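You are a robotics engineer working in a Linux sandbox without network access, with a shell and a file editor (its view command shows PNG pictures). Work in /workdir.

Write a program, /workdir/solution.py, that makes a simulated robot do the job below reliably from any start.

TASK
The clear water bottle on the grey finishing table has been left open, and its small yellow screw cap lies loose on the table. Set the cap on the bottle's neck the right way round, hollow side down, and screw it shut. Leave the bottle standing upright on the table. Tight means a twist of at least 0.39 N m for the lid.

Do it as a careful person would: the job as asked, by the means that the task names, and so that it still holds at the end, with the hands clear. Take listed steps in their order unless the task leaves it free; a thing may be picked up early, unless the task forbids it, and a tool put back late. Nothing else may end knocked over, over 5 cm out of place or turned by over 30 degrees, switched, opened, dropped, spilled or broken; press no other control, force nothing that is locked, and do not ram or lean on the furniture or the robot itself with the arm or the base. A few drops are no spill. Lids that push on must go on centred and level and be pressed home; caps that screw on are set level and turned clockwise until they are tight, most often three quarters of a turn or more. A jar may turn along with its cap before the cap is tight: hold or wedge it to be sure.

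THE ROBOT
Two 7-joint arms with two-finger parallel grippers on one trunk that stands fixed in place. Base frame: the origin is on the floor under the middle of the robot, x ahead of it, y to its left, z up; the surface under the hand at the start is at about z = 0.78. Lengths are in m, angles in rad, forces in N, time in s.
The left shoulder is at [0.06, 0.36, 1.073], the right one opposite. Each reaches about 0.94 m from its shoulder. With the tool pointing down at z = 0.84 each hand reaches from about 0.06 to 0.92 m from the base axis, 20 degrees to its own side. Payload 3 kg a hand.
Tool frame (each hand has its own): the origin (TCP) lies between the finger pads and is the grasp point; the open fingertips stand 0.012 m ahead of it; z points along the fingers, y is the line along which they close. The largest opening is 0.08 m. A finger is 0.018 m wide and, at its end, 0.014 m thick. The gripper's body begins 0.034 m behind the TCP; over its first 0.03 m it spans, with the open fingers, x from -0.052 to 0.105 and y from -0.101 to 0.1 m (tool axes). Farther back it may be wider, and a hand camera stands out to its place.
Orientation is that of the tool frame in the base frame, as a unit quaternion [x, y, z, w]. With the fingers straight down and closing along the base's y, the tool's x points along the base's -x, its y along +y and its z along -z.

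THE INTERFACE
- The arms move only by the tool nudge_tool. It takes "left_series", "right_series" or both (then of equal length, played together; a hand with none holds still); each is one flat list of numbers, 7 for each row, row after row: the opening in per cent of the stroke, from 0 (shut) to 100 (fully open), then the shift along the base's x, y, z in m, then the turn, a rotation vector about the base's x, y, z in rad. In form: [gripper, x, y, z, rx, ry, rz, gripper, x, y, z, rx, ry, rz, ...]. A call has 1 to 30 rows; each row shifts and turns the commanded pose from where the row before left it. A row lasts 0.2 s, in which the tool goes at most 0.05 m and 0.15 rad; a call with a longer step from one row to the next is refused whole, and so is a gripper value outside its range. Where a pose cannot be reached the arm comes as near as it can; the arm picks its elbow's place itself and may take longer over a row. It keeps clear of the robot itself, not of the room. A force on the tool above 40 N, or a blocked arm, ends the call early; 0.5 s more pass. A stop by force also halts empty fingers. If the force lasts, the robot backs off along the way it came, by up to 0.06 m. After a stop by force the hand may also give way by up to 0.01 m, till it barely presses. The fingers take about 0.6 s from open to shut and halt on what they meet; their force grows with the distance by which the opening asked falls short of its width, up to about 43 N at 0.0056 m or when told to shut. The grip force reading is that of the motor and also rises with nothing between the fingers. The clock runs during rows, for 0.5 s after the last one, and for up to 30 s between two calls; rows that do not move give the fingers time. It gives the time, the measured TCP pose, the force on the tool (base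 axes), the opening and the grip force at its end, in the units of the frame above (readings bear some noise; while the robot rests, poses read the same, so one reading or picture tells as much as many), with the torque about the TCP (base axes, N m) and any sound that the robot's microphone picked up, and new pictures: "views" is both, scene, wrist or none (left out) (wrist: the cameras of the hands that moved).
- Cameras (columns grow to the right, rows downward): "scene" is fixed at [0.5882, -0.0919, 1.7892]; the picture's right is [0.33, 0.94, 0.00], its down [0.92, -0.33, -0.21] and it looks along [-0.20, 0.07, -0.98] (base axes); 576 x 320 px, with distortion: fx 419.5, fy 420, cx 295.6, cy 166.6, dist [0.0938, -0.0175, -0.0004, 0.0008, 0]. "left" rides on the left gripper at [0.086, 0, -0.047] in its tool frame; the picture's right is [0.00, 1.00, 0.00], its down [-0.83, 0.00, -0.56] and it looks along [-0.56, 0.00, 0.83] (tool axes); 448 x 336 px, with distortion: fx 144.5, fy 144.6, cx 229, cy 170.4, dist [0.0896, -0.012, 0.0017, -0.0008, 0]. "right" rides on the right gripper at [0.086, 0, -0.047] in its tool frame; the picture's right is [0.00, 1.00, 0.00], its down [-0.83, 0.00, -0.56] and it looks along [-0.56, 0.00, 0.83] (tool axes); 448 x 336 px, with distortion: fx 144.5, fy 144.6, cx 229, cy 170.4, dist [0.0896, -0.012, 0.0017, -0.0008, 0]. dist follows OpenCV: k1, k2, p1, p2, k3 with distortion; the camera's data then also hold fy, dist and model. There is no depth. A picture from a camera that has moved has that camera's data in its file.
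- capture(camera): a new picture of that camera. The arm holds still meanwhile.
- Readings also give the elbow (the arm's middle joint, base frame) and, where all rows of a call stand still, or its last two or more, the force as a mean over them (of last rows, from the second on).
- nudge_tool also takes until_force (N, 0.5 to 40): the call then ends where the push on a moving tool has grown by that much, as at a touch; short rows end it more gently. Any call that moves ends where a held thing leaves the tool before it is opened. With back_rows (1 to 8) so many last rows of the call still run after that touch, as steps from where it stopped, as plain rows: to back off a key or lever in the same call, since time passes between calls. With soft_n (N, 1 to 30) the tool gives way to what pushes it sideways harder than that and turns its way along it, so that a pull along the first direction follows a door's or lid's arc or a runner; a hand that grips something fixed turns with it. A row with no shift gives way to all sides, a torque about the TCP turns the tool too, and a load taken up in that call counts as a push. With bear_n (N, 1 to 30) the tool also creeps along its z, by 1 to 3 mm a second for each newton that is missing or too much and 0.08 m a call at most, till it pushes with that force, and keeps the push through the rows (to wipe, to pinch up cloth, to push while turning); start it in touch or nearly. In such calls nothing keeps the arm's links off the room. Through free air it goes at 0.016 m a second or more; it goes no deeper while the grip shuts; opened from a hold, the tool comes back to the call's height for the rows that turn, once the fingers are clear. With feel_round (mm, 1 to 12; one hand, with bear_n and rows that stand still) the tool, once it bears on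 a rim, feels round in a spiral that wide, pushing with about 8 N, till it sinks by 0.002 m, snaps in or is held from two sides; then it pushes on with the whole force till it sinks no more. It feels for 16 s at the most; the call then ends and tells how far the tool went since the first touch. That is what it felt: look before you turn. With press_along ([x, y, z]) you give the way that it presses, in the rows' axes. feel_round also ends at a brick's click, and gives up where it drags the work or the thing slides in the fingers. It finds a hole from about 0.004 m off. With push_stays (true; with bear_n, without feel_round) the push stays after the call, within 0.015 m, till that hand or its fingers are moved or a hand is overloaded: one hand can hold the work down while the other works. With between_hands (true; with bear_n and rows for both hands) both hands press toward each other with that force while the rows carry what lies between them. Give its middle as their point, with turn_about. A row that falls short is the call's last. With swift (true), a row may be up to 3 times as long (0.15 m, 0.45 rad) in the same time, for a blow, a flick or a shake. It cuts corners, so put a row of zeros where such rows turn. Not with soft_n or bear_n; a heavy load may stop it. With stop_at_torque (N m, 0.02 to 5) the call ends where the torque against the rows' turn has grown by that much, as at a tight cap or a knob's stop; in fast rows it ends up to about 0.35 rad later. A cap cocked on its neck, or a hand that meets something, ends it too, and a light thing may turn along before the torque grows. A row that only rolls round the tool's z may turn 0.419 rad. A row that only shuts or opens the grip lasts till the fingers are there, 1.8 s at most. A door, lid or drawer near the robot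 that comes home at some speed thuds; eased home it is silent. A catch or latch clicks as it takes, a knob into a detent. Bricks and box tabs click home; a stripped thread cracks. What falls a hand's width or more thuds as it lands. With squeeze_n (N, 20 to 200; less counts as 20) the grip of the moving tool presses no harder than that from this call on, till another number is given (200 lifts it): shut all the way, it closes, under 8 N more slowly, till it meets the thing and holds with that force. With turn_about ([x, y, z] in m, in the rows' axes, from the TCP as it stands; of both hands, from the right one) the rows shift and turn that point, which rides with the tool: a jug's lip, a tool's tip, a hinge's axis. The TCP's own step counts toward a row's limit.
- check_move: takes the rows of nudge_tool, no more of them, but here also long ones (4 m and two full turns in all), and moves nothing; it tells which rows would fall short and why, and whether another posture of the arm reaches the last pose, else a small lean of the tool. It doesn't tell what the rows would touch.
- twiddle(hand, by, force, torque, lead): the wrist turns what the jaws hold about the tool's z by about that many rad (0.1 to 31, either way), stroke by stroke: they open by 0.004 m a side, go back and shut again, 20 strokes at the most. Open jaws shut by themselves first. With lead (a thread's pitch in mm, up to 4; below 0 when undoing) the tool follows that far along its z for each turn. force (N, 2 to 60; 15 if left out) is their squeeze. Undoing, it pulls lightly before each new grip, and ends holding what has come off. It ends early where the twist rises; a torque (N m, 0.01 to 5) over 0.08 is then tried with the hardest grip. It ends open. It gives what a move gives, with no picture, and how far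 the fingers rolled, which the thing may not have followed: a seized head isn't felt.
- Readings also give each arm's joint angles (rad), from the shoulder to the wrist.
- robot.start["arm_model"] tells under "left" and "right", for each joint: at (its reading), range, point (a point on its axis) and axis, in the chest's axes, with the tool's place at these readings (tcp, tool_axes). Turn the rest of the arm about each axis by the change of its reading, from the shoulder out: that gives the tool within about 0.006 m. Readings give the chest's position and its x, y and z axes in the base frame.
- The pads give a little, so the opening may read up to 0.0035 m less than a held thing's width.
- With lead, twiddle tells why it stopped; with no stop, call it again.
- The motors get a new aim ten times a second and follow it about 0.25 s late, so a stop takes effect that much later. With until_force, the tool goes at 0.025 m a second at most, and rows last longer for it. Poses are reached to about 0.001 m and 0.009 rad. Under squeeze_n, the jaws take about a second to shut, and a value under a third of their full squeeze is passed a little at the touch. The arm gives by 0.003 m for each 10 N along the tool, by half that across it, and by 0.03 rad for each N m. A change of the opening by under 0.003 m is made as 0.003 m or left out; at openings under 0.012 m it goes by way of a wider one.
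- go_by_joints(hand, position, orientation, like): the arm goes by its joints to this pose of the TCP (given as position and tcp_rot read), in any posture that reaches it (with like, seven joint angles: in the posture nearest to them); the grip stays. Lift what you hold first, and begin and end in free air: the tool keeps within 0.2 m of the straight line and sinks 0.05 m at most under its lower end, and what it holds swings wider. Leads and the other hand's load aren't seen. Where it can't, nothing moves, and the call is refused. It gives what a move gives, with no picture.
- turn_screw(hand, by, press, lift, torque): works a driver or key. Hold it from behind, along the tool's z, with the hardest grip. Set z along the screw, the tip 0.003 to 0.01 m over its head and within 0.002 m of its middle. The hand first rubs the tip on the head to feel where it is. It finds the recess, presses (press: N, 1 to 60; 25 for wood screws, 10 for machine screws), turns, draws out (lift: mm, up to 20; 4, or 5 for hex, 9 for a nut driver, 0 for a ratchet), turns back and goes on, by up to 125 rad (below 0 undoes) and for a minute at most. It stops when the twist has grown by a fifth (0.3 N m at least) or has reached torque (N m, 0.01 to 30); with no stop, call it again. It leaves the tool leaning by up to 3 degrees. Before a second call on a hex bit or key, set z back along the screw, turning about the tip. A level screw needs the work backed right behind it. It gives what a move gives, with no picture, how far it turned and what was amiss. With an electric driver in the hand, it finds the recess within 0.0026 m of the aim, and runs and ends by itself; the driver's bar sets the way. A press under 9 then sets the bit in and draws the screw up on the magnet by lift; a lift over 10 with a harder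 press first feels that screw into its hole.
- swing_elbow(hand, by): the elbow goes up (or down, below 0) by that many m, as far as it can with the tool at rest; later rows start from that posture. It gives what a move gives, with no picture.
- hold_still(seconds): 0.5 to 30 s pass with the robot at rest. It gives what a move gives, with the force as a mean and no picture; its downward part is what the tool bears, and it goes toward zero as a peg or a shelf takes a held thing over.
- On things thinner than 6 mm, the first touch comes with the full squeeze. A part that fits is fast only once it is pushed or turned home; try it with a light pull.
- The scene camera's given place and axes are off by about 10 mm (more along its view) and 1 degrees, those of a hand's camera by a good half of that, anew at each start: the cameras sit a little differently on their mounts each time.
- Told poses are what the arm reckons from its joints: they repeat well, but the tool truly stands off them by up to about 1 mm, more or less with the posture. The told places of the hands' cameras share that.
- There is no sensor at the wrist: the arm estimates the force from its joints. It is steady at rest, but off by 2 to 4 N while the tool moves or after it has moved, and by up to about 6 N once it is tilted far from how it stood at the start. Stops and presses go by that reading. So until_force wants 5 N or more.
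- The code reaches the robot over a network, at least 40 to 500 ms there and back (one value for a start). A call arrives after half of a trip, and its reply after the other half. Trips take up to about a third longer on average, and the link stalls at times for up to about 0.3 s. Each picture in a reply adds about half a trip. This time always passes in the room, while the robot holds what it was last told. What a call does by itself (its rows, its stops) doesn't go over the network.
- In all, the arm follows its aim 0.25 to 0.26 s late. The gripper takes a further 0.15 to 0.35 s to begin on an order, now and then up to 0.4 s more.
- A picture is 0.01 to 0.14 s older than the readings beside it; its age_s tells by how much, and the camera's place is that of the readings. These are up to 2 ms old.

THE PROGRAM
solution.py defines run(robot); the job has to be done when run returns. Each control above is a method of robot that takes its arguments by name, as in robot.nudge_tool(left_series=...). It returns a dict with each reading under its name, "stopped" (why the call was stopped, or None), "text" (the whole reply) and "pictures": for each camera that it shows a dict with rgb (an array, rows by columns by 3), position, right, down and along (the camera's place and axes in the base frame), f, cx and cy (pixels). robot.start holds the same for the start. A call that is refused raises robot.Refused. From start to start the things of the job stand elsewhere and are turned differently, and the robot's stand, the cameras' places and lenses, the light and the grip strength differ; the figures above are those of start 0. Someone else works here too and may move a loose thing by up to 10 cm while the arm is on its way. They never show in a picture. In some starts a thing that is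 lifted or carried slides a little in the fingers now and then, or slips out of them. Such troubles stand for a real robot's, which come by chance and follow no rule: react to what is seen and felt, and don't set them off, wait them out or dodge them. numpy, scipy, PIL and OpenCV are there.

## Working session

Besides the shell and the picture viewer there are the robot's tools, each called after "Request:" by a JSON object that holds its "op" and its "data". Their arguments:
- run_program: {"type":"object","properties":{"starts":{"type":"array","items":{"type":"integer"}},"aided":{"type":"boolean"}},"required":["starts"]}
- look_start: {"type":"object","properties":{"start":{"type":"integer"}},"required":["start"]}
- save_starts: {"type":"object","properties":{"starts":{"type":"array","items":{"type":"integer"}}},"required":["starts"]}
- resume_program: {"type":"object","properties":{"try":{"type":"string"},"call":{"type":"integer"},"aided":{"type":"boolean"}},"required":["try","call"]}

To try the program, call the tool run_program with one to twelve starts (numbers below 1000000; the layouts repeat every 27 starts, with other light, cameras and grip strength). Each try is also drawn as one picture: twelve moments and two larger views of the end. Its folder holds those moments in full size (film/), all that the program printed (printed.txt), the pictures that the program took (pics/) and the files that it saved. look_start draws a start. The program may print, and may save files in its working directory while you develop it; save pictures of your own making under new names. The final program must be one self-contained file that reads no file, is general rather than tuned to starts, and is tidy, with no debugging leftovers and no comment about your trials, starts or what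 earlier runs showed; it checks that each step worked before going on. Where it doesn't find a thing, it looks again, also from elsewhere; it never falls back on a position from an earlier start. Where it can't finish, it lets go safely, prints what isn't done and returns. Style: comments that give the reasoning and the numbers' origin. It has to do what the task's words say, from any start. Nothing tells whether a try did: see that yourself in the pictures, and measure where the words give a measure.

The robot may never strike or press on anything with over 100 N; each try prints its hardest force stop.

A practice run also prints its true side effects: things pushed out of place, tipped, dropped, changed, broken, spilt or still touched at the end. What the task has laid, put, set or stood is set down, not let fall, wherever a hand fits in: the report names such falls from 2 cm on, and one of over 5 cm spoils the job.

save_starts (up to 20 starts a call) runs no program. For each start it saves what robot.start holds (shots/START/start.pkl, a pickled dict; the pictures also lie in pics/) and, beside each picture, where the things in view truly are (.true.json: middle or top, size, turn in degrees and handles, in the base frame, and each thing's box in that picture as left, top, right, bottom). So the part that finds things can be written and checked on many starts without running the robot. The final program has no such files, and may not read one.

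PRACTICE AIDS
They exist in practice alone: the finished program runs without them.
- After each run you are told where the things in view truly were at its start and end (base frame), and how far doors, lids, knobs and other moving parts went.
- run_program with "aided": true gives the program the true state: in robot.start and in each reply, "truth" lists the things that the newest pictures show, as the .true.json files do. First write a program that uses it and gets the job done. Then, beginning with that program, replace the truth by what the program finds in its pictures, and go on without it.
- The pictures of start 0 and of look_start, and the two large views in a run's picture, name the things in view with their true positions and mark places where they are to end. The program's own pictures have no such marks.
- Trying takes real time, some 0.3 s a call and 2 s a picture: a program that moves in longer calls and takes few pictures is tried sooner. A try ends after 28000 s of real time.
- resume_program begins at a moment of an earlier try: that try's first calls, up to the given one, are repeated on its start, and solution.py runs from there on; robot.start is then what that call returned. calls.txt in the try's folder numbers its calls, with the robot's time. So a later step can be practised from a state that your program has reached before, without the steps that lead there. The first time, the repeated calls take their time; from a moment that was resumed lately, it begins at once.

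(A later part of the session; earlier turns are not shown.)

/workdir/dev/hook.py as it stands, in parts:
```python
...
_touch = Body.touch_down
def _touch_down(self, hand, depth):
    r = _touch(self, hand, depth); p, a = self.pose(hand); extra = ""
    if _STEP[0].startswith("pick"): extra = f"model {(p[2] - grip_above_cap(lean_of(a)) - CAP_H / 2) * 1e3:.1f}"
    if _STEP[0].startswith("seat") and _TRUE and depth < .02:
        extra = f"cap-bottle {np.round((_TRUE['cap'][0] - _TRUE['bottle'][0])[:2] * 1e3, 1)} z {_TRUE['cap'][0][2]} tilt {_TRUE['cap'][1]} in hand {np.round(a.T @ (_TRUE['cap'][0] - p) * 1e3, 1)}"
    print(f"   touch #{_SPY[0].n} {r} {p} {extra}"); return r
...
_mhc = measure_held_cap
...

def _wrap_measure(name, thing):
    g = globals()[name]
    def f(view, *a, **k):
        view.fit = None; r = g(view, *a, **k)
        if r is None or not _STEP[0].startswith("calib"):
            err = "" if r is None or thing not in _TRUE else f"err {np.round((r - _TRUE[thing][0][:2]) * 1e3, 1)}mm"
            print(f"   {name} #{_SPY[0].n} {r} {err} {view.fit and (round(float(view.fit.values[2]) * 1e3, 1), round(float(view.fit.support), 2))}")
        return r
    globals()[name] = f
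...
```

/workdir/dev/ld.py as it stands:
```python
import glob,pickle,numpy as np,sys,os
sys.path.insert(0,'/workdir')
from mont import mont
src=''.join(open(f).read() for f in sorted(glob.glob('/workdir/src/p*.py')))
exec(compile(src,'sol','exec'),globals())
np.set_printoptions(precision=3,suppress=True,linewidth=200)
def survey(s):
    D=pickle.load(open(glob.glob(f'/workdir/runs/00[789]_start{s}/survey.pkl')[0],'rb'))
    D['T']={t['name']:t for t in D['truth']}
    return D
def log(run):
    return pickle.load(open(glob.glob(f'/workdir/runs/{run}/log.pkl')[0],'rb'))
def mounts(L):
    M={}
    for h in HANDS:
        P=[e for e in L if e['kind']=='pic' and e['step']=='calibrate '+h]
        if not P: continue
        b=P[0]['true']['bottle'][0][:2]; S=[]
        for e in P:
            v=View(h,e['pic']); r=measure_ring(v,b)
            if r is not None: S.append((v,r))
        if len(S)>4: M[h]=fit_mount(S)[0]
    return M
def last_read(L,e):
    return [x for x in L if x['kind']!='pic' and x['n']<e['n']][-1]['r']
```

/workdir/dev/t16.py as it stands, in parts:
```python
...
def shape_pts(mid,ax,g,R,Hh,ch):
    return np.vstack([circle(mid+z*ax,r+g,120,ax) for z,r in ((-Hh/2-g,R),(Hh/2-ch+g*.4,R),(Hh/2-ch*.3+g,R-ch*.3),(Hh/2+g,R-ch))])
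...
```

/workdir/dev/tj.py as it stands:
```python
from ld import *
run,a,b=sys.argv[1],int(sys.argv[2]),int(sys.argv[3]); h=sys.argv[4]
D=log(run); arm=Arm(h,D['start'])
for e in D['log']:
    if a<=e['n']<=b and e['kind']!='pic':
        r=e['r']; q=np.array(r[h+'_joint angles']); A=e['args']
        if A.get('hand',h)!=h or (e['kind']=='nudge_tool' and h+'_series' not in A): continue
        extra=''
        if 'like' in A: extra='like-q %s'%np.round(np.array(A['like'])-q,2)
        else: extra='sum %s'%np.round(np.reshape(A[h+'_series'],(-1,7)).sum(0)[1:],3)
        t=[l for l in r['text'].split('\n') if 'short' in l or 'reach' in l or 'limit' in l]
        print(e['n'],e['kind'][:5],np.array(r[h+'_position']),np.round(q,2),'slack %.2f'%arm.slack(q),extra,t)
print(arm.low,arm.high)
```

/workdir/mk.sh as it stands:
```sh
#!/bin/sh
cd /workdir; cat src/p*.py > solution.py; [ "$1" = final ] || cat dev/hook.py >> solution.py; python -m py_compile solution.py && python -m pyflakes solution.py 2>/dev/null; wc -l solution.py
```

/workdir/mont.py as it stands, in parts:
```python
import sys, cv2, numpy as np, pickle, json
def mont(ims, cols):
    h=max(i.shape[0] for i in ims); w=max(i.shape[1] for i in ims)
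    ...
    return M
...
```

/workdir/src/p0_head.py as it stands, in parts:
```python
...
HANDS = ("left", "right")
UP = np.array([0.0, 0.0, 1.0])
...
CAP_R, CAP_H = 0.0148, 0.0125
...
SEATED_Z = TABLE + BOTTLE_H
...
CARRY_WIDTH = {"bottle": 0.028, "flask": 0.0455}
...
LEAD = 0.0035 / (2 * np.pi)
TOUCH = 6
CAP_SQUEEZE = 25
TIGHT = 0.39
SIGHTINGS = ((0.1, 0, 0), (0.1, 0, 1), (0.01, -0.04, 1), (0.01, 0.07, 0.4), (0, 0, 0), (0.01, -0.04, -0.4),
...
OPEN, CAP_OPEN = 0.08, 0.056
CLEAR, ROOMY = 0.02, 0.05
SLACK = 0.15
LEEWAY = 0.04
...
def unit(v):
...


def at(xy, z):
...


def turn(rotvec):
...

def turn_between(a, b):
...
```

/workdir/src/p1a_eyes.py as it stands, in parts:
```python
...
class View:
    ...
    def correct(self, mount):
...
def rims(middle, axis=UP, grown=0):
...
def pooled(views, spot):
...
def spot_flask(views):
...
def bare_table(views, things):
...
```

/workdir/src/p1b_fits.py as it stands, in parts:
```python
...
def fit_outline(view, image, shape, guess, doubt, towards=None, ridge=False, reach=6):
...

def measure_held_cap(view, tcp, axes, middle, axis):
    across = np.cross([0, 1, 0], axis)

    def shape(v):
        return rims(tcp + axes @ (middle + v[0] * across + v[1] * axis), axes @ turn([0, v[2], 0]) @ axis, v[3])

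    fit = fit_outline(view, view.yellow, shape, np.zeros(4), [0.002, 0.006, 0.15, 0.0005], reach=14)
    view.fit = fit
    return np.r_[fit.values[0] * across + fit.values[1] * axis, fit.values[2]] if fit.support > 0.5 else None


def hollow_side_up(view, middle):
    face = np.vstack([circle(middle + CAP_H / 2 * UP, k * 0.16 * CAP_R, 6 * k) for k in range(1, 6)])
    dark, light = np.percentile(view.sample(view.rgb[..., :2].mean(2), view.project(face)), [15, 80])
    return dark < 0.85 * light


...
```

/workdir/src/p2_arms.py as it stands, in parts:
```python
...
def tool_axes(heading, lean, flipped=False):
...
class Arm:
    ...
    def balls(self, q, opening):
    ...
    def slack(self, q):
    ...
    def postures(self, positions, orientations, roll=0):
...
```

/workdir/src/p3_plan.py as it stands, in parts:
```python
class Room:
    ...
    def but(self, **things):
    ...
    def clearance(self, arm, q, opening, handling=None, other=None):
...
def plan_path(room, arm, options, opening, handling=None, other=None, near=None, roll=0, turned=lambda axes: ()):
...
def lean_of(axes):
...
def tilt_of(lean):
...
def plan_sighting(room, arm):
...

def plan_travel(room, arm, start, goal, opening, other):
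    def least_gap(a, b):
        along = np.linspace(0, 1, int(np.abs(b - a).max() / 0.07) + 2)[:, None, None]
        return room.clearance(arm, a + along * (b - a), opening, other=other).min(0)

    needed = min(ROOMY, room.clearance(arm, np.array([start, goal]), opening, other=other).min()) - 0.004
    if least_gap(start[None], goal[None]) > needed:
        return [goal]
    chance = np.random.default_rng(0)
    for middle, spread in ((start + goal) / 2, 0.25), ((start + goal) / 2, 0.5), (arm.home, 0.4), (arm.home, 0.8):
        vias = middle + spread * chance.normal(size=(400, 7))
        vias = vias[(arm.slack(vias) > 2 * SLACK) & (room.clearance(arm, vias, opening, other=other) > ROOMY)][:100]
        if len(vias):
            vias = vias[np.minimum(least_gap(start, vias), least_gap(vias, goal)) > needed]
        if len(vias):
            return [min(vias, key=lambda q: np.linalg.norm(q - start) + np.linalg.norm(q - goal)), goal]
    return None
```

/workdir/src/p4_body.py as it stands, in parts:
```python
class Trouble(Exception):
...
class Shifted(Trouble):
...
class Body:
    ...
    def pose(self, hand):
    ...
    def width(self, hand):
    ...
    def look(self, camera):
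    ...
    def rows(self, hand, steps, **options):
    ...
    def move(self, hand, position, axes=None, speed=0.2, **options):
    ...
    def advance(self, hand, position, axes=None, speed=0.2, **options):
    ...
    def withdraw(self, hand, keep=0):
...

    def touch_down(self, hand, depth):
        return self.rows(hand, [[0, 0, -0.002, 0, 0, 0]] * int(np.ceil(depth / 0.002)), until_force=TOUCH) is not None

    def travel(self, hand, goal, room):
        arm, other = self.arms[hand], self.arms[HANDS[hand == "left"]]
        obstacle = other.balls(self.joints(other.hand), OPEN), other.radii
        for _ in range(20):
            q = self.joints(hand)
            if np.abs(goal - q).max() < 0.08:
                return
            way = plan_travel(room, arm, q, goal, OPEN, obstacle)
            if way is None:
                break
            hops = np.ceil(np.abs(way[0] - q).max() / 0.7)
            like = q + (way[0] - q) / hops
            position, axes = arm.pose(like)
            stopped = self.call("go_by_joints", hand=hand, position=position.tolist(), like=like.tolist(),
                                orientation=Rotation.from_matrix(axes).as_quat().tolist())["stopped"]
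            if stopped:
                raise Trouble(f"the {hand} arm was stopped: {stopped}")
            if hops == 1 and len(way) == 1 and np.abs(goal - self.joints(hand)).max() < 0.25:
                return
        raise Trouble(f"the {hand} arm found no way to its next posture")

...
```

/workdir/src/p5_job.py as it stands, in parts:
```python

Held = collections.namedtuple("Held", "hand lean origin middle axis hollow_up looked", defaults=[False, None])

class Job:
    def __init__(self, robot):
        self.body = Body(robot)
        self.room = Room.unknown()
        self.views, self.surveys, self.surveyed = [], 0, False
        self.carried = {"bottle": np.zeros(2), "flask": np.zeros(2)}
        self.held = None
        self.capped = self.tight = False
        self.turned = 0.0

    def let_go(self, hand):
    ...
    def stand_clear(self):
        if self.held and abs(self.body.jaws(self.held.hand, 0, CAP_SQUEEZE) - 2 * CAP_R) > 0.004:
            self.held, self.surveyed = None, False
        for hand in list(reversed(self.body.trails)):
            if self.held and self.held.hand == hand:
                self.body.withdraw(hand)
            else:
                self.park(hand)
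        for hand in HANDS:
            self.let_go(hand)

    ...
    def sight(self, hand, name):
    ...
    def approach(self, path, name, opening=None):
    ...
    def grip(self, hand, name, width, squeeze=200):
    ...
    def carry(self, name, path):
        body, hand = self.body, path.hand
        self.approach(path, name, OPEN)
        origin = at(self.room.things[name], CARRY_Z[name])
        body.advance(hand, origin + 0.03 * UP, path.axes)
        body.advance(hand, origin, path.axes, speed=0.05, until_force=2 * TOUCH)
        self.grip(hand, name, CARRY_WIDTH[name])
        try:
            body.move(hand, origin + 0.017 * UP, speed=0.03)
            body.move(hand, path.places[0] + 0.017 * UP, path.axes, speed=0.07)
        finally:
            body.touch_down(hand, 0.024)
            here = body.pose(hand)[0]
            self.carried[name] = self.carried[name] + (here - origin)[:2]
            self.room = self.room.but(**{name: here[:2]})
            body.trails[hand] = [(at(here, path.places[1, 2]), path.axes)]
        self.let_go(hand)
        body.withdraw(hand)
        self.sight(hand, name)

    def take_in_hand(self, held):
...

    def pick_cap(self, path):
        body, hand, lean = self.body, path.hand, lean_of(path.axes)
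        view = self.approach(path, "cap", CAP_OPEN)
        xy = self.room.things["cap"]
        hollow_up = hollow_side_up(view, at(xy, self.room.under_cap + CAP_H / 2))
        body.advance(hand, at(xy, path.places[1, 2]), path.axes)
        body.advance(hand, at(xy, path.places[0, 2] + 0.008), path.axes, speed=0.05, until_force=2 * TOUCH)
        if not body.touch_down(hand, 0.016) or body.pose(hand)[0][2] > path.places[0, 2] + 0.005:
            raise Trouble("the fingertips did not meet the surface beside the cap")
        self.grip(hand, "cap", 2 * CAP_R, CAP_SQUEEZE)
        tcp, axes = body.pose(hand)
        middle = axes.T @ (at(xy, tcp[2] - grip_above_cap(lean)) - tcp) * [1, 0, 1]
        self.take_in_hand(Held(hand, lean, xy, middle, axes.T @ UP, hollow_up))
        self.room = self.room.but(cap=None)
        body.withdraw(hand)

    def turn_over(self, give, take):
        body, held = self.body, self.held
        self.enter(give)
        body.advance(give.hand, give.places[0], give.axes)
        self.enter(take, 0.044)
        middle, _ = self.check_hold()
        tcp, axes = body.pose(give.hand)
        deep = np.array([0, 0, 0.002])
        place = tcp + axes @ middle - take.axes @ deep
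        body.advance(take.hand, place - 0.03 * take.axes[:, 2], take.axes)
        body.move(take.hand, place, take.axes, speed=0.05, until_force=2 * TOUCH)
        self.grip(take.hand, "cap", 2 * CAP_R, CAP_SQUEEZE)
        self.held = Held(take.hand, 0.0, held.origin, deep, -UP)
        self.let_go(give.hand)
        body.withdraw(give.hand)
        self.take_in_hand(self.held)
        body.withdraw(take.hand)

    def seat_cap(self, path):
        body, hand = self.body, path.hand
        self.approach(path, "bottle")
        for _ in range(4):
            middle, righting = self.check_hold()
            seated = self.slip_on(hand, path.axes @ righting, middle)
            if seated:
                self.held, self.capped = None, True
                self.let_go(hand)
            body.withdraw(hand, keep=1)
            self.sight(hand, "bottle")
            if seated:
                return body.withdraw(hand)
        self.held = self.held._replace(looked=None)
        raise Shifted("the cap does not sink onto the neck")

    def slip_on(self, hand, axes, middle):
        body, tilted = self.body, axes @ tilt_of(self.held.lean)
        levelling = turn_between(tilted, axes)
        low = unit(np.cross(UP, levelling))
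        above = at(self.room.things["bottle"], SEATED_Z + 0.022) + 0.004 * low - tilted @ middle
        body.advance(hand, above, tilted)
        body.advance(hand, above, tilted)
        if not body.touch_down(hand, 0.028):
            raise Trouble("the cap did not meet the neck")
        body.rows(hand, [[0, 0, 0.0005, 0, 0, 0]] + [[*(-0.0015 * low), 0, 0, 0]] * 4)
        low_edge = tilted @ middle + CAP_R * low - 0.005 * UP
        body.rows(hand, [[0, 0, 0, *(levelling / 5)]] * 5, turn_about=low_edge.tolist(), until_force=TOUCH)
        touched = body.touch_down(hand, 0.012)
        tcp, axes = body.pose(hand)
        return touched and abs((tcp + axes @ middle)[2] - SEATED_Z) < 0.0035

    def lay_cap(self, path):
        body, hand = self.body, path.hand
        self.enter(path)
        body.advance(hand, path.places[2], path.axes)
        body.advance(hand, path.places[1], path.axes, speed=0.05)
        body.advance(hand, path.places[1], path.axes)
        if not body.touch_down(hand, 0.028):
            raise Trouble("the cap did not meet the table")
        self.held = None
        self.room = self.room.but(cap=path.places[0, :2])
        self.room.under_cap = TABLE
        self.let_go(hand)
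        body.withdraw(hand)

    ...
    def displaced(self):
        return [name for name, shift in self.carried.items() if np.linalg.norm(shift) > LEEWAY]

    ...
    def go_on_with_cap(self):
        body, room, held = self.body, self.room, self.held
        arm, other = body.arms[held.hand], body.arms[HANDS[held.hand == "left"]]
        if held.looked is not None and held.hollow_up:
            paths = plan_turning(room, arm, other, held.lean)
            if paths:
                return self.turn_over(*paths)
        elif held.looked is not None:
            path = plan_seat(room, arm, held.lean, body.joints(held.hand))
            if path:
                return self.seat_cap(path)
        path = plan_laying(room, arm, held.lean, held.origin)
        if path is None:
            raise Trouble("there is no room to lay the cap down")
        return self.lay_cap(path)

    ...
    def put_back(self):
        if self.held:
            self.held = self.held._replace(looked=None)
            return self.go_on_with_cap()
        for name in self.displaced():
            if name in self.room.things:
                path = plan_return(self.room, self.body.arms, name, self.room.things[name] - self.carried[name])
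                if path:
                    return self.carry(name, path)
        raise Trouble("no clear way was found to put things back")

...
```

```bash
cd /workdir/dev && cat > t17.py <<'E'
from t16 import *
def run2(R,Hh,ch,dg,dt,show=False):
    E=[]
    for o in H:
        v=o.setdefault('v',None) or View(o['h'],o['pic']); o['v']=v; v.correct(o['mount'])
        A,p=o['A'],o['p']; axis=A.T@UP; hollow=False
        if o['run'].endswith('95') and o['n']==127: axis=-UP
        if o['run'].endswith('95') and o['n'] in(105,121): axis=turn([0,np.radians(35),0])@-UP; hollow=True
        across=np.cross([0,1,0],axis); mid=o['prior']
        sh=lambda x: shape_pts(p+A@(mid+x[0]*across+x[1]*axis+[0,x[4],0]),A@turn([0,x[2],0])@axis*(-1 if hollow else 1),x[3],R,Hh,ch)
        f=fit_outline(v,v.yellow,sh,np.zeros(5),[0.003,0.006,dt,dg,.001],reach=14); x=f.values
        e=mid+x[0]*across+x[1]*axis-o['true']; e0=mid-o['true']
        tt=o['tilt'] if 30<o['tilt']<40 else 0
        r=[1e3*(e@across),1e3*(e@axis),np.degrees(x[2])-tt,x[3]*1e3,f.support,1e3*(e0@across),1e3*(e0@axis),1e3*x[1]]
        if not hollow: E.append(r)
        if show: print(o['run'][9:],o['n'],'lean %.0f'%np.degrees(lean_of(A)),np.round(r,1),o['tilt'])
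    E=np.array(E); print(R,Hh,ch,dg,dt,'mean',np.round(E.mean(0),2),'sd',np.round(E.std(0),2),'max',np.round(np.abs(E).max(0),1))
for a in (.015,.0135,.002,.0002,.2),(.015,.0135,.002,.0003,.2),(.015,.0135,.002,.0003,.08),(.015,.013,.0015,.0003,.1),(.0148,.013,.001,.0004,.1),(.0148,.0125,.0,.0005,.1): run2(*a)
run2(.015,.013,.0015,.0003,.1,True)
E
python t17.py
```

```text
0.015 0.0135 0.002 0.0002 0.2 mean [-0.25 -0.22 -1.16  0.02  0.96 -0.24  0.98 -1.19] sd [0.69 1.08 2.99 0.06 0.06 0.85 1.18 1.21] max [1.7 3.6 9.5 0.1 1.  2.1 4.  4.2]
0.015 0.0135 0.002 0.0003 0.2 mean [-0.11 -0.44 -0.88  0.05  0.96 -0.24  0.98 -1.42] sd [0.7  1.19 2.72 0.11 0.06 0.85 1.18 1.09] max [2.2 3.  9.3 0.2 1.  2.1 4.  3.6]
0.015 0.0135 0.002 0.0003 0.08 mean [-0.13 -0.39 -0.85  0.04  0.96 -0.24  0.98 -1.36] sd [0.72 1.27 1.98 0.15 0.05 0.85 1.18 1.03] max [2.3 2.7 7.3 0.3 1.  2.1 4.  3.7]
0.015 0.013 0.0015 0.0003 0.1 mean [-0.15 -0.56 -1.66  0.05  0.95 -0.24  0.98 -1.54] sd [0.71 1.24 2.25 0.13 0.06 0.85 1.18 1.08] max [2.4 2.8 8.6 0.2 1.  2.1 4.  3.9]
0.0148 0.013 0.001 0.0004 0.1 mean [-0.35 -0.49 -1.4   0.09  0.96 -0.24  0.98 -1.46] sd [0.75 1.43 1.88 0.18 0.05 0.85 1.18 1.07] max [2.1 3.  4.8 0.4 1.  2.1 4.  4.1]
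0.0148 0.0125 0.0 0.0005 0.1 mean [-0.4  -0.85 -2.48  0.03  0.94 -0.24  0.98 -1.83] sd [0.67 1.16 2.04 0.16 0.06 0.85 1.18 0.95] max [1.8 2.7 6.  0.3 1.  2.1 4.  3.7]
81 63 lean -0 [ 0.6 -1.1 -0.4 -0.   1.  -0.1 -0.1 -0.9] 0
81 71 lean -0 [-0.3  0.5  1.5 -0.   1.  -0.3  0.8 -0.3] 0
82 68 lean 25 [-0.4 -1.5 -0.7  0.1  1.  -0.5  1.3 -2.8] 0
84 72 lean 35 [ 0.7 -2.3 -0.6  0.   0.9 -0.5  0.9 -3.2] 0
84 79 lean 35 [-0.3 -2.3 -5.8  0.2  1.  -1.1  1.5 -3.8] 2
86 68 lean 25 [-0.3 -1.5 -3.6  0.2  1.  -0.3  0.4 -1.9] 0
86 76 lean 25 [ 0.4 -2.3 -3.1  0.1  0.9 -0.6  1.6 -3.9] 1
87 101 lean 35 [ 2.4 -2.   0.1  0.1  0.9  0.7 -0.1 -1.9] 0
87 115 lean 35 [ 1.2 -0.7 -4.8  0.2  1.   0.9 -0.2 -0.5] 0
88 82 lean 25 [ 0.1 -1.6 -2.7  0.2  1.  -0.4  0.4 -2.1] 0
88 91 lean 25 [-0.4 -2.1 -3.3  0.2  1.  -0.7  0.4 -2.5] 0
89 105 lean 25 [ 0.9 -2.  -1.8  0.2  1.   0.1  0.4 -2.5] 0
89 151 lean 0 [-0.9 -1.1  0.1 -0.   1.  -1.6 -0.5 -0.6] 0
89 159 lean 0 [-1.   0.1 -1.7 -0.1  1.  -1.8  2.7 -2.6] 0
90 69 lean 45 [-0.5 -0.8 -0.3 -0.   1.  -0.7  0.9 -1.7] 0
90 83 lean 45 [-0.1 -1.1  4.   0.1  1.  -0.3  1.  -2.1] 0
91 69 lean 35 [ 0.5 -1.3 -3.3  0.2  0.7 -0.3  0.7 -2. ] 0
91 77 lean 35 [-0.1 -0.  -2.4  0.1  0.8 -0.3  0.5 -0.5] 0
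91 87 lean 35 [-0.5  0.  -0.9  0.1  0.9 -0.6  0.5 -0.4] 1
91 97 lean 34 [-0.9  0.2 -1.   0.1  0.9 -1.5  1.9 -1.6] 1
91 107 lean 35 [-1.3  0.8  0.2  0.   0.9 -2.1  2.7 -1.8] 3
91 137 lean 25 [-0.5 -1.  -2.6  0.1  1.  -1.   0.2 -1.1] 0
91 150 lean 25 [-0.4  0.2 -2.5  0.1  0.9  0.5 -0.3  0.5] 0
91 160 lean 25 [-0.2 -0.  -2.4  0.1  0.9  0.8 -0.1  0.1] 1
92 67 lean 25 [-1.3 -1.9 -4.1  0.2  1.  -1.2  0.3 -2.2] 0
92 76 lean 25 [-0.6 -1.5 -1.7  0.2  1.   0.7  0.8 -2.3] 0
93 91 lean 45 [ 0.7  0.6 -8.6 -0.   1.   0.6  1.2 -0.5] 0
93 146 lean 35 [ 0.6 -0.6 -1.2  0.2  0.9  0.1  0.4 -1. ] 0
93 160 lean 35 [-0.7  1.5 -2.3 -0.2  1.   0.6  4.  -2.5] 35
93 195 lean 35 [-0.2  2.  -3.4 -0.2  1.   1.   4.  -2. ] 35
93 226 lean 35 [-0.6  2.1 -3.5 -0.2  1.   1.1  3.7 -1.6] 35
93 255 lean 35 [-0.9  2.1 -3.4 -0.2  1.   0.4  3.4 -1.3] 35
95 73 lean 35 [ 0.7 -2.8  4.3 -0.2  0.9 -1.8  0.6 -3.4] 0
95 105 lean 35 [-1.1 -0.3 31.3  0.2  0.9 -1.  -0.3 -0.1] 180
95 121 lean -55 [-0.7  0.3 30.7  0.   0.8 -1.8 -0.   0.3] 90
95 127 lean 0 [-1.1 -1.  -0.1 -0.   0.9 -1.1  1.6 -2.5] 90
95 139 lean 0 [-0.8  0.6  0.4  0.   1.   1.2  2.4 -1.8] 0
96 70 lean -0 [-0.2 -0.8 -0.7 -0.   1.  -1.2 -0.4 -0.4] 0
96 79 lean -0 [-0.7 -0.1  0.3 -0.   1.  -0.4  0.5 -0.6] 1
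97 79 lean 25 [-0.  -1.2 -2.   0.2  1.  -0.2 -0.  -1.2] 0
97 87 lean 25 [-0.2 -0.5 -2.1  0.2  1.   0.2 -0.  -0.4] 0
98 83 lean 25 [ 0.1 -0.3 -2.1  0.2  1.   0.1  0.3 -0.6] 0
98 92 lean 25 [-0.2 -0.  -0.6  0.1  1.   0.3  0.3 -0.4] 0
98 122 lean 25 [ 0.4  1.  -0.9  0.1  1.   0.9  0.9  0. ] 0
0.015 0.013 0.0015 0.0003 0.1 mean [-0.15 -0.56 -1.66  0.05  0.95 -0.24  0.98 -1.54] sd [0.71 1.24 2.25 0.13 0.06 0.85 1.18 1.08] max [2.4 2.8 8.6 0.2 1.  2.1 4.  3.9]
```

```bash
cd /workdir/dev && cat > tseat.py <<'E'
from ld import *
for run in sys.argv[1:]:
  print(run); low=None
  for e in log(run)['log']:
    if e['kind']=='nudge_tool' and e['step'].startswith('seat'):
        r=e['r']; h=e['step'].split()[1]; T={t['name']:t for t in r.get('truth',[])}
        p=np.array(r[h+'_position']); A=Rotation.from_quat(r[h+'_tcp_rot']).as_matrix()
        if p[2]>1.08 or 'lid' not in T or 'water bottle' not in T: continue
        y=unit(at(A[:,1],0)); x=np.cross(y,-UP); B=np.array([x,y,UP])
        c=np.array(T['lid']['centre']); b=np.array(T['water bottle']['centre'])
        if low is None: low=b
        print(e['n'],'lean %.0f'%np.degrees(lean_of(A)),'cap-neck',np.round(B@(c-at(b,1.038))*1e3,1),'tilt',T['lid']['tilt'],'bottle',np.round(B@(b-low)*1e3,1)[:2],T['water bottle']['tilt'],'F',np.round(B@r[h+'_force'],1),'w',r[h+'_width'],(r['stopped'] or '')[:20])
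E
python tseat.py 017_start91 017_start90 016_start84 | cut -c1-150; head -24 ../runs/017_start91/printed.txt | tail -18
```

```text
017_start91
78 lean 18 cap-neck [ 1.1  0.8 18. ] tilt 17 bottle [0. 0.] 0 F [ 0.2  0.7 -3.3] w 0.0309 
79 lean 17 cap-neck [ 0.1  1.  19. ] tilt 18 bottle [0. 0.] 0 F [ 0.   0.2 -4.4] w 0.0309 
80 lean 17 cap-neck [ 0.1  1.  11. ] tilt 18 bottle [0. 0.] 0 F [ 0.5  2.8 -2.7] w 0.0309 stopped in row 7 (le
81 lean 17 cap-neck [-6.1 -0.1 11. ] tilt 18 bottle [0. 0.] 0 F [ 1.4  1.6 -2.7] w 0.0309 
82 lean 32 cap-neck [-5.9  0.9  7. ] tilt 3 bottle [0. 0.] 0 F [ 2.   1.3 -1.6] w 0.0309 
83 lean 32 cap-neck [-5.1 -0.3  7. ] tilt 3 bottle [0. 0.] 0 F [ 0.6  1.5 -0.4] w 0.0309 stopped in row 3 (le
84 lean 18 cap-neck [ 1.1  0.8 17. ] tilt 15 bottle [0. 0.] 0 F [ 0.2  2.8 -3.5] w 0.0309 
88 lean 16 cap-neck [-0.8  1.1 16. ] tilt 17 bottle [0. 0.] 0 F [ 1.2  1.5 -0.4] w 0.0307 
89 lean 16 cap-neck [-2.1 -0.7 17. ] tilt 17 bottle [0. 0.] 0 F [ 0.8  1.1 -1.7] w 0.0307 
90 lean 17 cap-neck [-2.1 -0.7 11. ] tilt 17 bottle [0. 0.] 0 F [ 0.9  0.4 -2.8] w 0.0307 stopped in row 7 (le
91 lean 16 cap-neck [-7.1  0.  11. ] tilt 17 bottle [0. 0.] 0 F [ 2.2  1.7 -4. ] w 0.0307 
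92 lean 31 cap-neck [-7.1  0.   7. ] tilt 3 bottle [0. 0.] 0 F [ 2.3  1.1 -3.8] w 0.0307 
93 lean 31 cap-neck [-7.1  0.   7. ] tilt 3 bottle [0. 0.] 0 F [ 0.9  2.5 -2.8] w 0.0307 stopped in row 3 (le
94 lean 16 cap-neck [-0.7  2.1 16. ] tilt 17 bottle [0. 0.] 0 F [ 1.8  1.  -2.5] w 0.0307 
98 lean 16 cap-neck [-0.8  1.1 18. ] tilt 15 bottle [0. 0.] 0 F [ 0.6  2.1 -3.6] w 0.0304 
99 lean 16 cap-neck [ 0.1  1.  18. ] tilt 15 bottle [0. 0.] 0 F [ 2.6  2.1 -3. ] w 0.0304 
100 lean 17 cap-neck [ 0.  0. 10.] tilt 15 bottle [0. 0.] 0 F [ 2.1  1.6 -2.7] w 0.0304 stopped in row 7 (le
101 lean 16 cap-neck [-5.9  0.9 10. ] tilt 15 bottle [0. 0.] 0 F [ 2.4  0.3 -3.3] w 0.0304 
102 lean 31 cap-neck [-5.9  0.9  7. ] tilt 1 bottle [0. 0.] 0 F [ 2.1  0.9 -2. ] w 0.0304 
103 lean 31 cap-neck [-6.1 -0.1  7. ] tilt 1 bottle [0. 0.] 0 F [ 3.2 -1.9 -3.4] w 0.0304 stopped in row 3 (le
104 lean 16 cap-neck [-0.8  1.1 17. ] tilt 15 bottle [0. 0.] 0 F [ 0.2  0.9 -3.7] w 0.0304 
108 lean 15 cap-neck [-0.8  1.1 18. ] tilt 16 bottle [0. 0.] 0 F [ 0.8  0.6 -3.5] w 0.0304 
109 lean 15 cap-neck [-1.   0.1 18. ] tilt 16 bottle [0. 0.] 0 F [-1.   2.1 -2.8] w 0.0304 
110 lean 15 cap-neck [-1.   0.2 11. ] tilt 16 bottle [0. 0.] 0 F [-0.4  0.4 -2.1] w 0.0304 stopped in row 8 (le
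111 lean 15 cap-neck [-6.1 -0.1 11. ] tilt 16 bottle [0. 0.] 0 F [ 0.6  1.7 -3. ] w 0.0304 
112 lean 30 cap-neck [-7.1  0.1  7. ] tilt 1 bottle [0. 0.] 0 F [ 1.   2.6 -0.5] w 0.0304 
113 lean 30 cap-neck [-7.1  0.1  7. ] tilt 1 bottle [0. 0.] 0 F [ 1.9  2.5 -1.3] w 0.0304 stopped in row 4 (le
114 lean 15 cap-neck [ 0.1  1.  19. ] tilt 16 bottle [0. 0.] 0 F [ 0.2 -1.3 -2.9] w 0.0304 
151 lean 11 cap-neck [ 0.  0. 19.] tilt 14 bottle [0. 0.] 0 F [-1.6 -0.8 -1.5] w 0.0311 
152 lean 11 cap-neck [ 0.9  0.4 20. ] tilt 14 bottle [0. 0.] 0 F [-0.4  0.5 -2.7] w 0.0311 
153 lean 11 cap-neck [ 0.6  1.3 10. ] tilt 13 bottle [0. 0.] 0 F [-1.1  0.4 -0.3] w 0.0311 stopped in row 8 (le
154 lean 11 cap-neck [-6.3 -0.3 10. ] tilt 13 bottle [0. 0.] 0 F [-0.1  0.4 -1.9] w 0.0311 
155 lean 26 cap-neck [-5.4  0.   6. ] tilt 1 bottle [0. 0.] 0 F [ 0.6 -0.6  1. ] w 0.0311 
156 lean 26 cap-neck [-6.3 -0.3  6. ] tilt 1 bottle [0. 0.] 0 F [ 0.5 -0.2 -0.3] w 0.0311 stopped in row 4 (le
157 lean 11 cap-neck [ 0.9  0.4 18. ] tilt 14 bottle [0. 0.] 0 F [-1.3 -0.2 -2.4] w 0.0311 
161 lean 11 cap-neck [ 3.2  0.2 21. ] tilt 14 bottle [0. 0.] 0 F [-0.1  0.4 -1.3] w 0.0311 
162 lean 11 cap-neck [ 4.1  0.5 22. ] tilt 14 bottle [0. 0.] 0 F [-1.4 -1.1 -2.2] w 0.0311 
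163 lean 11 cap-neck [4.1 0.5 5. ] tilt 15 bottle [0. 0.] 0 F [ 0.4 -2.3 -1.5] w 0.0311 stopped in row 11 (l
164 lean 11 cap-neck [0. 0. 5.] tilt 15 bottle [-1.3  0.6] 1 F [-0.1 -1.6 -1.7] w 0.0311 
165 lean 25 cap-neck [0. 0. 2.] tilt 1 bottle [-0.9 -0.4] 0 F [-0.6 -0.  -3.5] w 0.0309 
166 lean 25 cap-neck [0. 0. 0.] tilt 0 bottle [-0.9 -0.4] 0 F [-1.1 -1.  -1. ] w 0.0309 stopped in row 4 (le
167 lean 25 cap-neck [0. 0. 0.] tilt 0 bottle [-0.9 -0.4] 0 F [-1.5 -1.3 -0.9] w 0.0559 
168 lean 11 cap-neck [0. 0. 0.] tilt 0 bottle [-0.9 -0.4] 0 F [-1.1 -0.1 -1.9] w 0.0559 
017_start90
84 lean 25 cap-neck [ 5.  -0.3 26. ] tilt 20 bottle [0. 0.] 0 F [ 2.  -0.8 -0.2] w 0.0308 
85 lean 25 cap-neck [ 5.7 -1.  24. ] tilt 20 bottle [0. 0.] 0 F [ 0.4 -0.6  1. ] w 0.0308 
86 lean 25 cap-neck [ 5.  -0.4  4. ] tilt 20 bottle [0. 0.] 0 F [1.9 0.6 1.4] w 0.0308 stopped in row 13 (l
87 lean 25 cap-neck [ 1.5 -1.3  5. ] tilt 20 bottle [-1.4 -0.1] 0 F [ 3.7 -0.9  1.1] w 0.0308 
88 lean 40 cap-neck [0. 0. 1.] tilt 5 bottle [-1.4 -0.1] 0 F [ 3.8 -0.8  2.5] w 0.0308 
89 lean 40 cap-neck [-0.7 -0.8  1. ] tilt 5 bottle [-1.4 -0.1] 0 F [ 3.  -0.4  1.3] w 0.0308 stopped in row 5 (le
90 lean 40 cap-neck [0. 0. 0.] tilt 0 bottle [-0.7 -0.8] 0 F [ 2.7 -1.6  0.1] w 0.0556 
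91 lean 25 cap-neck [0. 0. 0.] tilt 0 bottle [-0.7 -0.8] 0 F [ 1.6 -0.9 -1.6] w 0.0556 
016_start84
80 lean 29 cap-neck [ 2.  -0.2 22. ] tilt 8 bottle [0. 0.] 0 F [ 2.   2.2 -1.2] w 0.0308 
81 lean 29 cap-neck [ 4.1  0.5 20. ] tilt 8 bottle [0. 0.] 0 F [ 1.7  1.8 -1.4] w 0.0308 
82 lean 29 cap-neck [ 4.  -0.5  5. ] tilt 8 bottle [0. 0.] 0 F [1.9 1.  0.4] w 0.0308 stopped in row 10 (l
83 lean 29 cap-neck [-1.   0.1  6. ] tilt 8 bottle [-1.   0.1] 0 F [ 3.9  0.8 -2.2] w 0.0308 
84 lean 43 cap-neck [-1.   0.1  1. ] tilt 6 bottle [-2.   0.2] 0 F [ 5.6  3.  -3.5] w 0.0308 
85 lean 43 cap-neck [-0.1 -1.   1. ] tilt 6 bottle [-2.   0.2] 0 F [ 5.1  3.  -2.7] w 0.0308 stopped in row 4 (le
86 lean 43 cap-neck [0. 0. 0.] tilt 0 bottle [-2.   0.2] 0 F [ 4.5  3.4 -3.1] w 0.0558 
87 lean 29 cap-neck [0. 0. 0.] tilt 0 bottle [-2.   0.2] 0 F [-0.7  1.1 -3.2] w 0.0558 
> [55 t=76] pick_cap left 39mm lean 35
   measure_cap #64 [0.7901 0.1285] err [ 0.1 -0.5]mm (0.3, 1.0)
   touch #67 True [0.7902 0.1287 0.7952] model 781.4
   held #69 prior [-4.3  0.   6.2] fit [ 2.6 -6.3 -5.6  0.8] [-10.1  -0.    9.9] s0.77 true [-4.9 -1.   6.5] tilt 0
> [73 t=109] seat_cap left 110mm lean 35
   measure_ring #76 [ 0.6718 -0.1303] err [-1.2 -0.3]mm (15.2, 1.0)
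   held #77 prior [-4.3  0.   6.2] fit [ 1.  -2.4 -2.6  0.4] [-6.5 -0.   7.7] s0.81 true [-4.8 -0.3  6.4] tilt 0
   touch #80 True [ 0.671  -0.1335  1.0565] 
   touch #83 True [ 0.6727 -0.1257  1.0534] cap-bottle [1. 5.] z 1.045 tilt 3 in hand [-5.2 -1.2  6.7]
   measure_ring #86 [ 0.6719 -0.1305] err [-1.1 -0.5]mm (15.2, 1.0)
   held #87 prior [-4.3  0.   6.2] fit [ 0.  -1.1 -1.1  0.1] [-5.  -0.   7.1] s0.88 true [-5.  -0.6  6.2] tilt 1
   touch #90 True [ 0.6722 -0.1327  1.0574] 
   touch #93 True [ 0.6732 -0.1248  1.0546] cap-bottle [1. 7.] z 1.045 tilt 3 in hand [-6.5 -0.6  7.3]
   measure_ring #96 [ 0.6719 -0.1302] err [-1.1 -0.2]mm (15.2, 1.0)
   held #97 prior [-4.3  0.   6.2] fit [ 0.9 -3.  -1.   0.2] [-6.8 -0.   8.1] s0.88 true [-6.6 -0.8  6.9] tilt 1
   touch #100 True [ 0.6713 -0.1345  1.0568] 
   touch #103 True [ 0.6725 -0.126   1.0542] cap-bottle [1. 6.] z 1.045 tilt 1 in hand [-6.6 -1.2  6.8]
   measure_ring #106 [ 0.6718 -0.1301] err [-1.2 -0.1]mm (15.3, 1.0)
```

```bash
cd /workdir
cat > /tmp/ed.py <<'E'
import re
class Ed:
    def __init__(s,p): s.p='/workdir/'+p; s.s=open(s.p).read()
    def rep(s,a,b):
        assert s.s.count(a)==1,(s.s.count(a),a)
        s.s=s.s.replace(a,b); s.save()
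    def between(s,a,b,new):
        i=s.s.index(a); j=s.s.index(b,i+1) if b else len(s.s)
        s.s=s.s[:i]+new+s.s[j:]; s.save()
    def save(s): open(s.p,'w').write(s.s)
E
cp /tmp/ed.py dev/ed.py; cd dev; python - <<'E'
from ed import Ed
e=Ed('src/p1b_fits.py')
e.between('def measure_held_cap','def hollow_side_up','''def measure_held_cap(view, tcp, axes, middle, lean):
    frame = turn([0, -lean, 0])

    def shape(v):
        return rims(tcp + axes @ (middle + frame @ v[:3]), axes @ turn([0, v[3], 0]) @ frame[:, 2], v[4])

    fit = fit_outline(view, view.yellow, shape, np.zeros(5), [0.003, 0.001, 0.006, 0.1, 0.0005], reach=14)
    view.fit = fit
    return fit.values[[0, 2, 3]] if fit.support > 0.5 else None


''')
e=Ed('src/p5_job.py')
e.rep('''"hand lean origin middle axis hollow_up looked", defaults=[False, None])''','''"hand lean origin middle depth_known hollow_up unfit", defaults=[False] * 3)''')
e.rep('''        self.carried = {"bottle": np.zeros(2), "flask": np.zeros(2)}
''','''        self.homes = {}
''')
e.rep('''            for hand in HANDS:
                side = body''','''            for hand in sorted(HANDS, key=lambda hand: body.pose(hand)[0][1] * body.arms[hand].side):
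                side = body''')
e.between('''        body.advance(hand, origin + 0.03 * UP''','    def pick_cap','''        self.homes.setdefault(name, origin[:2])
        body.advance(hand, origin + 0.03 * UP, path.axes)
        body.advance(hand, origin, path.axes, speed=0.05, until_force=2 * TOUCH)
        self.grip(hand, name, CARRY_WIDTH[name])
        try:
            body.move(hand, origin + LIFT * UP, speed=0.05)
            body.move(hand, path.places[0] + LIFT * UP, path.axes, speed=0.07)
        finally:
            here = body.pose(hand)[0]
            self.room = self.room.but(**{name: here[:2]})
            body.trails[hand] = [(at(here, path.places[1, 2]), path.axes)]
            if body.width(hand) > CARRY_WIDTH[name] - 0.004:
                body.touch_down(hand, LIFT + 0.008, 1.5 * TOUCH)
        self.let_go(hand)
        body.withdraw(hand)
        self.sight(hand, name)

    def check_hold(self):
        held = self.held
        found = measure_held_cap(self.body.look(held.hand), *self.body.pose(held.hand), held.middle, held.lean)
        if found is None:
            self.held = held._replace(depth_known=False)
            return
        aside, deeper, tilt = found
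        pivoted = abs(tilt) > 0.2 and not held.hollow_up
        slid = pivoted or abs(deeper) > 0.004
        self.held = held._replace(middle=held.middle + turn([0, -held.lean, 0]) @ [aside, 0, deeper * slid],
                                  lean=held.lean - tilt * pivoted, depth_known=held.depth_known and not slid)
        if pivoted:
            raise Shifted("the cap has turned between the fingers")

''')
e.rep('''        self.take_in_hand(Held(hand, lean, xy, middle, axes.T @ UP, hollow_up))
''','''        self.held = Held(hand, lean, xy, middle, True, hollow_up)
''')
e.rep('''        middle, _ = self.check_hold()
''','''        self.check_hold()
''')
e.rep("place = tcp + axes @ middle - take","place = tcp + axes @ self.held.middle - take")
e.rep("held.origin, deep, -UP)","held.origin, deep)")
e.rep('''        self.take_in_hand(self.held)
''','')
e.between('    def seat_cap','    def lay_cap','''    def seat_cap(self, path):
        body, hand = self.body, path.hand
        self.approach(path, "bottle")
        for _ in range(4):
            self.check_hold()
            if self.slip_on(hand, path.axes):
                self.held, self.capped = None, True
                self.let_go(hand)
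            else:
                self.held = self.held._replace(depth_known=False)
            body.withdraw(hand, keep=1)
            self.sight(hand, "bottle")
            if self.capped:
                return body.withdraw(hand)
        self.held = self.held._replace(unfit=True)
        raise Shifted("the cap does not sink onto the neck")

    def lower_cap(self, axes, offset):
        body, hand = self.body, self.held.hand
        above = at(self.room.things["bottle"], SEATED_Z + 0.022) + offset - axes @ self.held.middle
        body.advance(hand, above, axes)
        body.advance(hand, above, axes)
        if not body.touch_down(hand, 0.028):
            raise Trouble("the cap did not meet the neck")

    def cap_height(self):
        tcp, axes = self.body.pose(self.held.hand)
        return (tcp + axes @ self.held.middle)[2]

    def slip_on(self, hand, axes):
        body, tilted = self.body, axes @ tilt_of(self.held.lean)
        levelling = turn_between(tilted, axes)
        low = unit(np.cross(UP, levelling))
        if not self.held.depth_known:
            self.lower_cap(axes, 0.007 * low)
            deeper = self.cap_height() - (SEATED_Z + CAP_H / 2)
            self.held = self.held._replace(middle=self.held.middle - deeper * axes[2], depth_known=True)
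            body.withdraw(hand, keep=len(body.trails[hand]) - 1)
        self.lower_cap(tilted, 0.006 * low)
        body.rows(hand, [[0, 0, 0.0005, 0, 0, 0]] + [[*(-0.0016 * low), 0, 0, 0]] * 5)
        low_edge = tilted @ self.held.middle + CAP_R * low - 0.005 * UP
        body.rows(hand, [[0, 0, 0, *(levelling / 5)]] * 5, turn_about=low_edge.tolist(), until_force=TOUCH)
        touched = body.touch_down(hand, 0.012)
        body.trails[hand][2:] = [(body.pose(hand)[0] + 0.02 * UP, axes)]
        return touched and abs(self.cap_height() - SEATED_Z) < 0.0033

''')
e.rep('''        return [name for name, shift in self.carried.items() if np.linalg.norm(shift) > LEEWAY]''',
'''        return [name for name, home in self.homes.items()
                if np.linalg.norm(self.room.things.get(name, np.inf) - home) > LEEWAY]''')
e.rep("if held.looked is not None and held.hollow_up:","if held.hollow_up and not held.unfit:")
e.rep("elif held.looked is not None:","elif not held.unfit:")
e.rep("self.held._replace(looked=None)","self.held._replace(unfit=True)")
e.rep("self.room.things[name] - self.carried[name])","self.homes[name])")
e=Ed('src/p0_head.py'); e.rep("TOUCH = 6\n","TOUCH = 6\nLIFT = 0.03\n")
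e=Ed('src/p4_body.py')
e.between('    def touch_down','    def travel','''    def touch_down(self, hand, depth, force=TOUCH):
        return self.rows(hand, [[0, 0, -0.002, 0, 0, 0]] * int(np.ceil(depth / 0.002)), until_force=force) is not None

''')
e=Ed('src/p3_plan.py')
e.between('def plan_travel',None,'''def plan_travel(room, arm, start, goal, opening, other):
    def least_gap(a, b):
        along = np.linspace(0, 1, int(np.abs(b - a).max() / 0.07) + 2)[:, None, None]
        return room.clearance(arm, a + along * (b - a), opening, other=other).min(0)

    ends = room.clearance(arm, np.array([start, goal]), opening, other=other)
    if ends[1] < 0.005:
        return None
    straight, chance = least_gap(start[None], goal[None]), np.random.default_rng(0)
    for needed in np.minimum([ROOMY - 0.004, CLEAR + 0.01, CLEAR - 0.005], ends.min() - [0.004, 0.008, 0.012]):
        if straight > needed:
            return [goal]
        for middle, spread in ((start + goal) / 2, 0.25), ((start + goal) / 2, 0.5), (arm.home, 0.4), (arm.home, 0.8):
            vias = middle + spread * chance.normal(size=(400, 7))
            vias = vias[(arm.slack(vias) > 2 * SLACK) & (room.clearance(arm, vias, opening, other=other) > ROOMY)][:100]
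            if len(vias):
                vias = vias[np.minimum(least_gap(start, vias), least_gap(vias, goal)) > needed]
            if len(vias):
                return [min(vias, key=lambda q: np.linalg.norm(q - start) + np.linalg.norm(q - goal)), goal]
    return None
''')
e=Ed('dev/hook.py')
e.between('def measure_held_cap','def _wrap_measure','''def measure_held_cap(view, tcp, axes, middle, lean):
    r = _mhc(view, tcp, axes, middle, lean)
    print(f"   held #{_SPY[0].n} prior {np.round(middle * 1e3, 1)} fit {np.round(view.fit.values * [1e3, 1e3, 1e3, 57.3, 1e3], 1)} s{view.fit.support:.2f}", f"true {np.round(turn([0, lean, 0]) @ (axes.T @ (_TRUE['cap'][0] - tcp) - middle) * 1e3, 1)} tilt {_TRUE['cap'][1]}" if "cap" in _TRUE else ""); return r

''')
e.rep('''def _touch_down(self, hand, depth):
    r = _touch(self, hand, depth);''','''def _touch_down(self, hand, depth, *f):
    r = _touch(self, hand, depth, *f);''')
E
cd ..; ./mk.sh; python - <<'E'
import numpy as np
from scipy.spatial.transform import Rotation as R
l=.6; print(R.from_rotvec([0,-l,0]).as_matrix()[:,2], 'down in tool should be', [-np.sin(l),0,np.cos(l)])
E
cd dev; python - <<'E'
from ld import *
L=log('017_start94'); 
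# reproduce the travel failure
import re
D=L; arms={h:Arm(h,D['start']) for h in HANDS}
V=[View(e['cam'],e['pic']) for e in D['log'] if e['kind']=='pic' and 38<e['n']<=49]
th=dict(bottle=pooled(V,spot_rings).xy,cap=pooled(V,spot_caps).xy,flask=spot_flask(V)); print(th)
room=Room(*bare_table(V[1:],th),th)
for n in 35,70:
    r=[e for e in D['log'] if e['kind']!='pic' and e['n']<=n+2*(n==35)][-1]['r']
    q=np.array(r['right_joint angles']); ql=np.array(r['left_joint angles']); ob=(arms['left'].balls(ql,OPEN),arms['left'].radii)
    print(r['left_position'],r['right_position'],room.clearance(arms['right'],q,OPEN),room.clearance(arms['right'],q,OPEN,other=ob))
    goal=plan_path(room,arms['right'],[(0,tool_axes(.7,0),[np.array([.42,-.38,1.25])])],OPEN).postures[0]
    print(plan_travel(room,arms['right'],q,goal,OPEN,ob))
    s=plan_sighting(room,arms['right']); print(s.postures[-1],room.clearance(arms['right'],s.postures,OPEN,other=ob))
E
```

```text
1361 solution.py
[-0.56464247 -0.          0.82533561] down in tool should be [np.float64(-0.5646424733950354), 0, np.float64(0.8253356149096783)]
{'bottle': array([0.685, 0.198]), 'cap': array([0.581, 0.609]), 'flask': array([0.474, 0.462])}
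[0.4199, 0.3796, 1.2498] [0.42, -0.3799, 1.2497] 0.04990029816492056 0.04990029816492056
[array([ 0.261, -0.627, -0.22 ,  2.189, -0.128,  1.567, -0.618])]
[ 0.919  0.35  -0.084  1.575 -0.578  0.716 -2.154] [0.029 0.026 0.038]
[0.4204, 0.3793, 1.25] [0.5943, 0.1767, 1.1594] 0.04101575949184405 0.04101575949184405
[array([ 0.591, -0.684,  0.129,  1.757, -0.676,  1.1  , -1.794]), array([ 0.261, -0.627, -0.22 ,  2.189, -0.128,  1.567, -0.618])]
[ 0.919  0.35  -0.084  1.575 -0.578  0.716 -2.154] [0.029 0.026 0.038]
```

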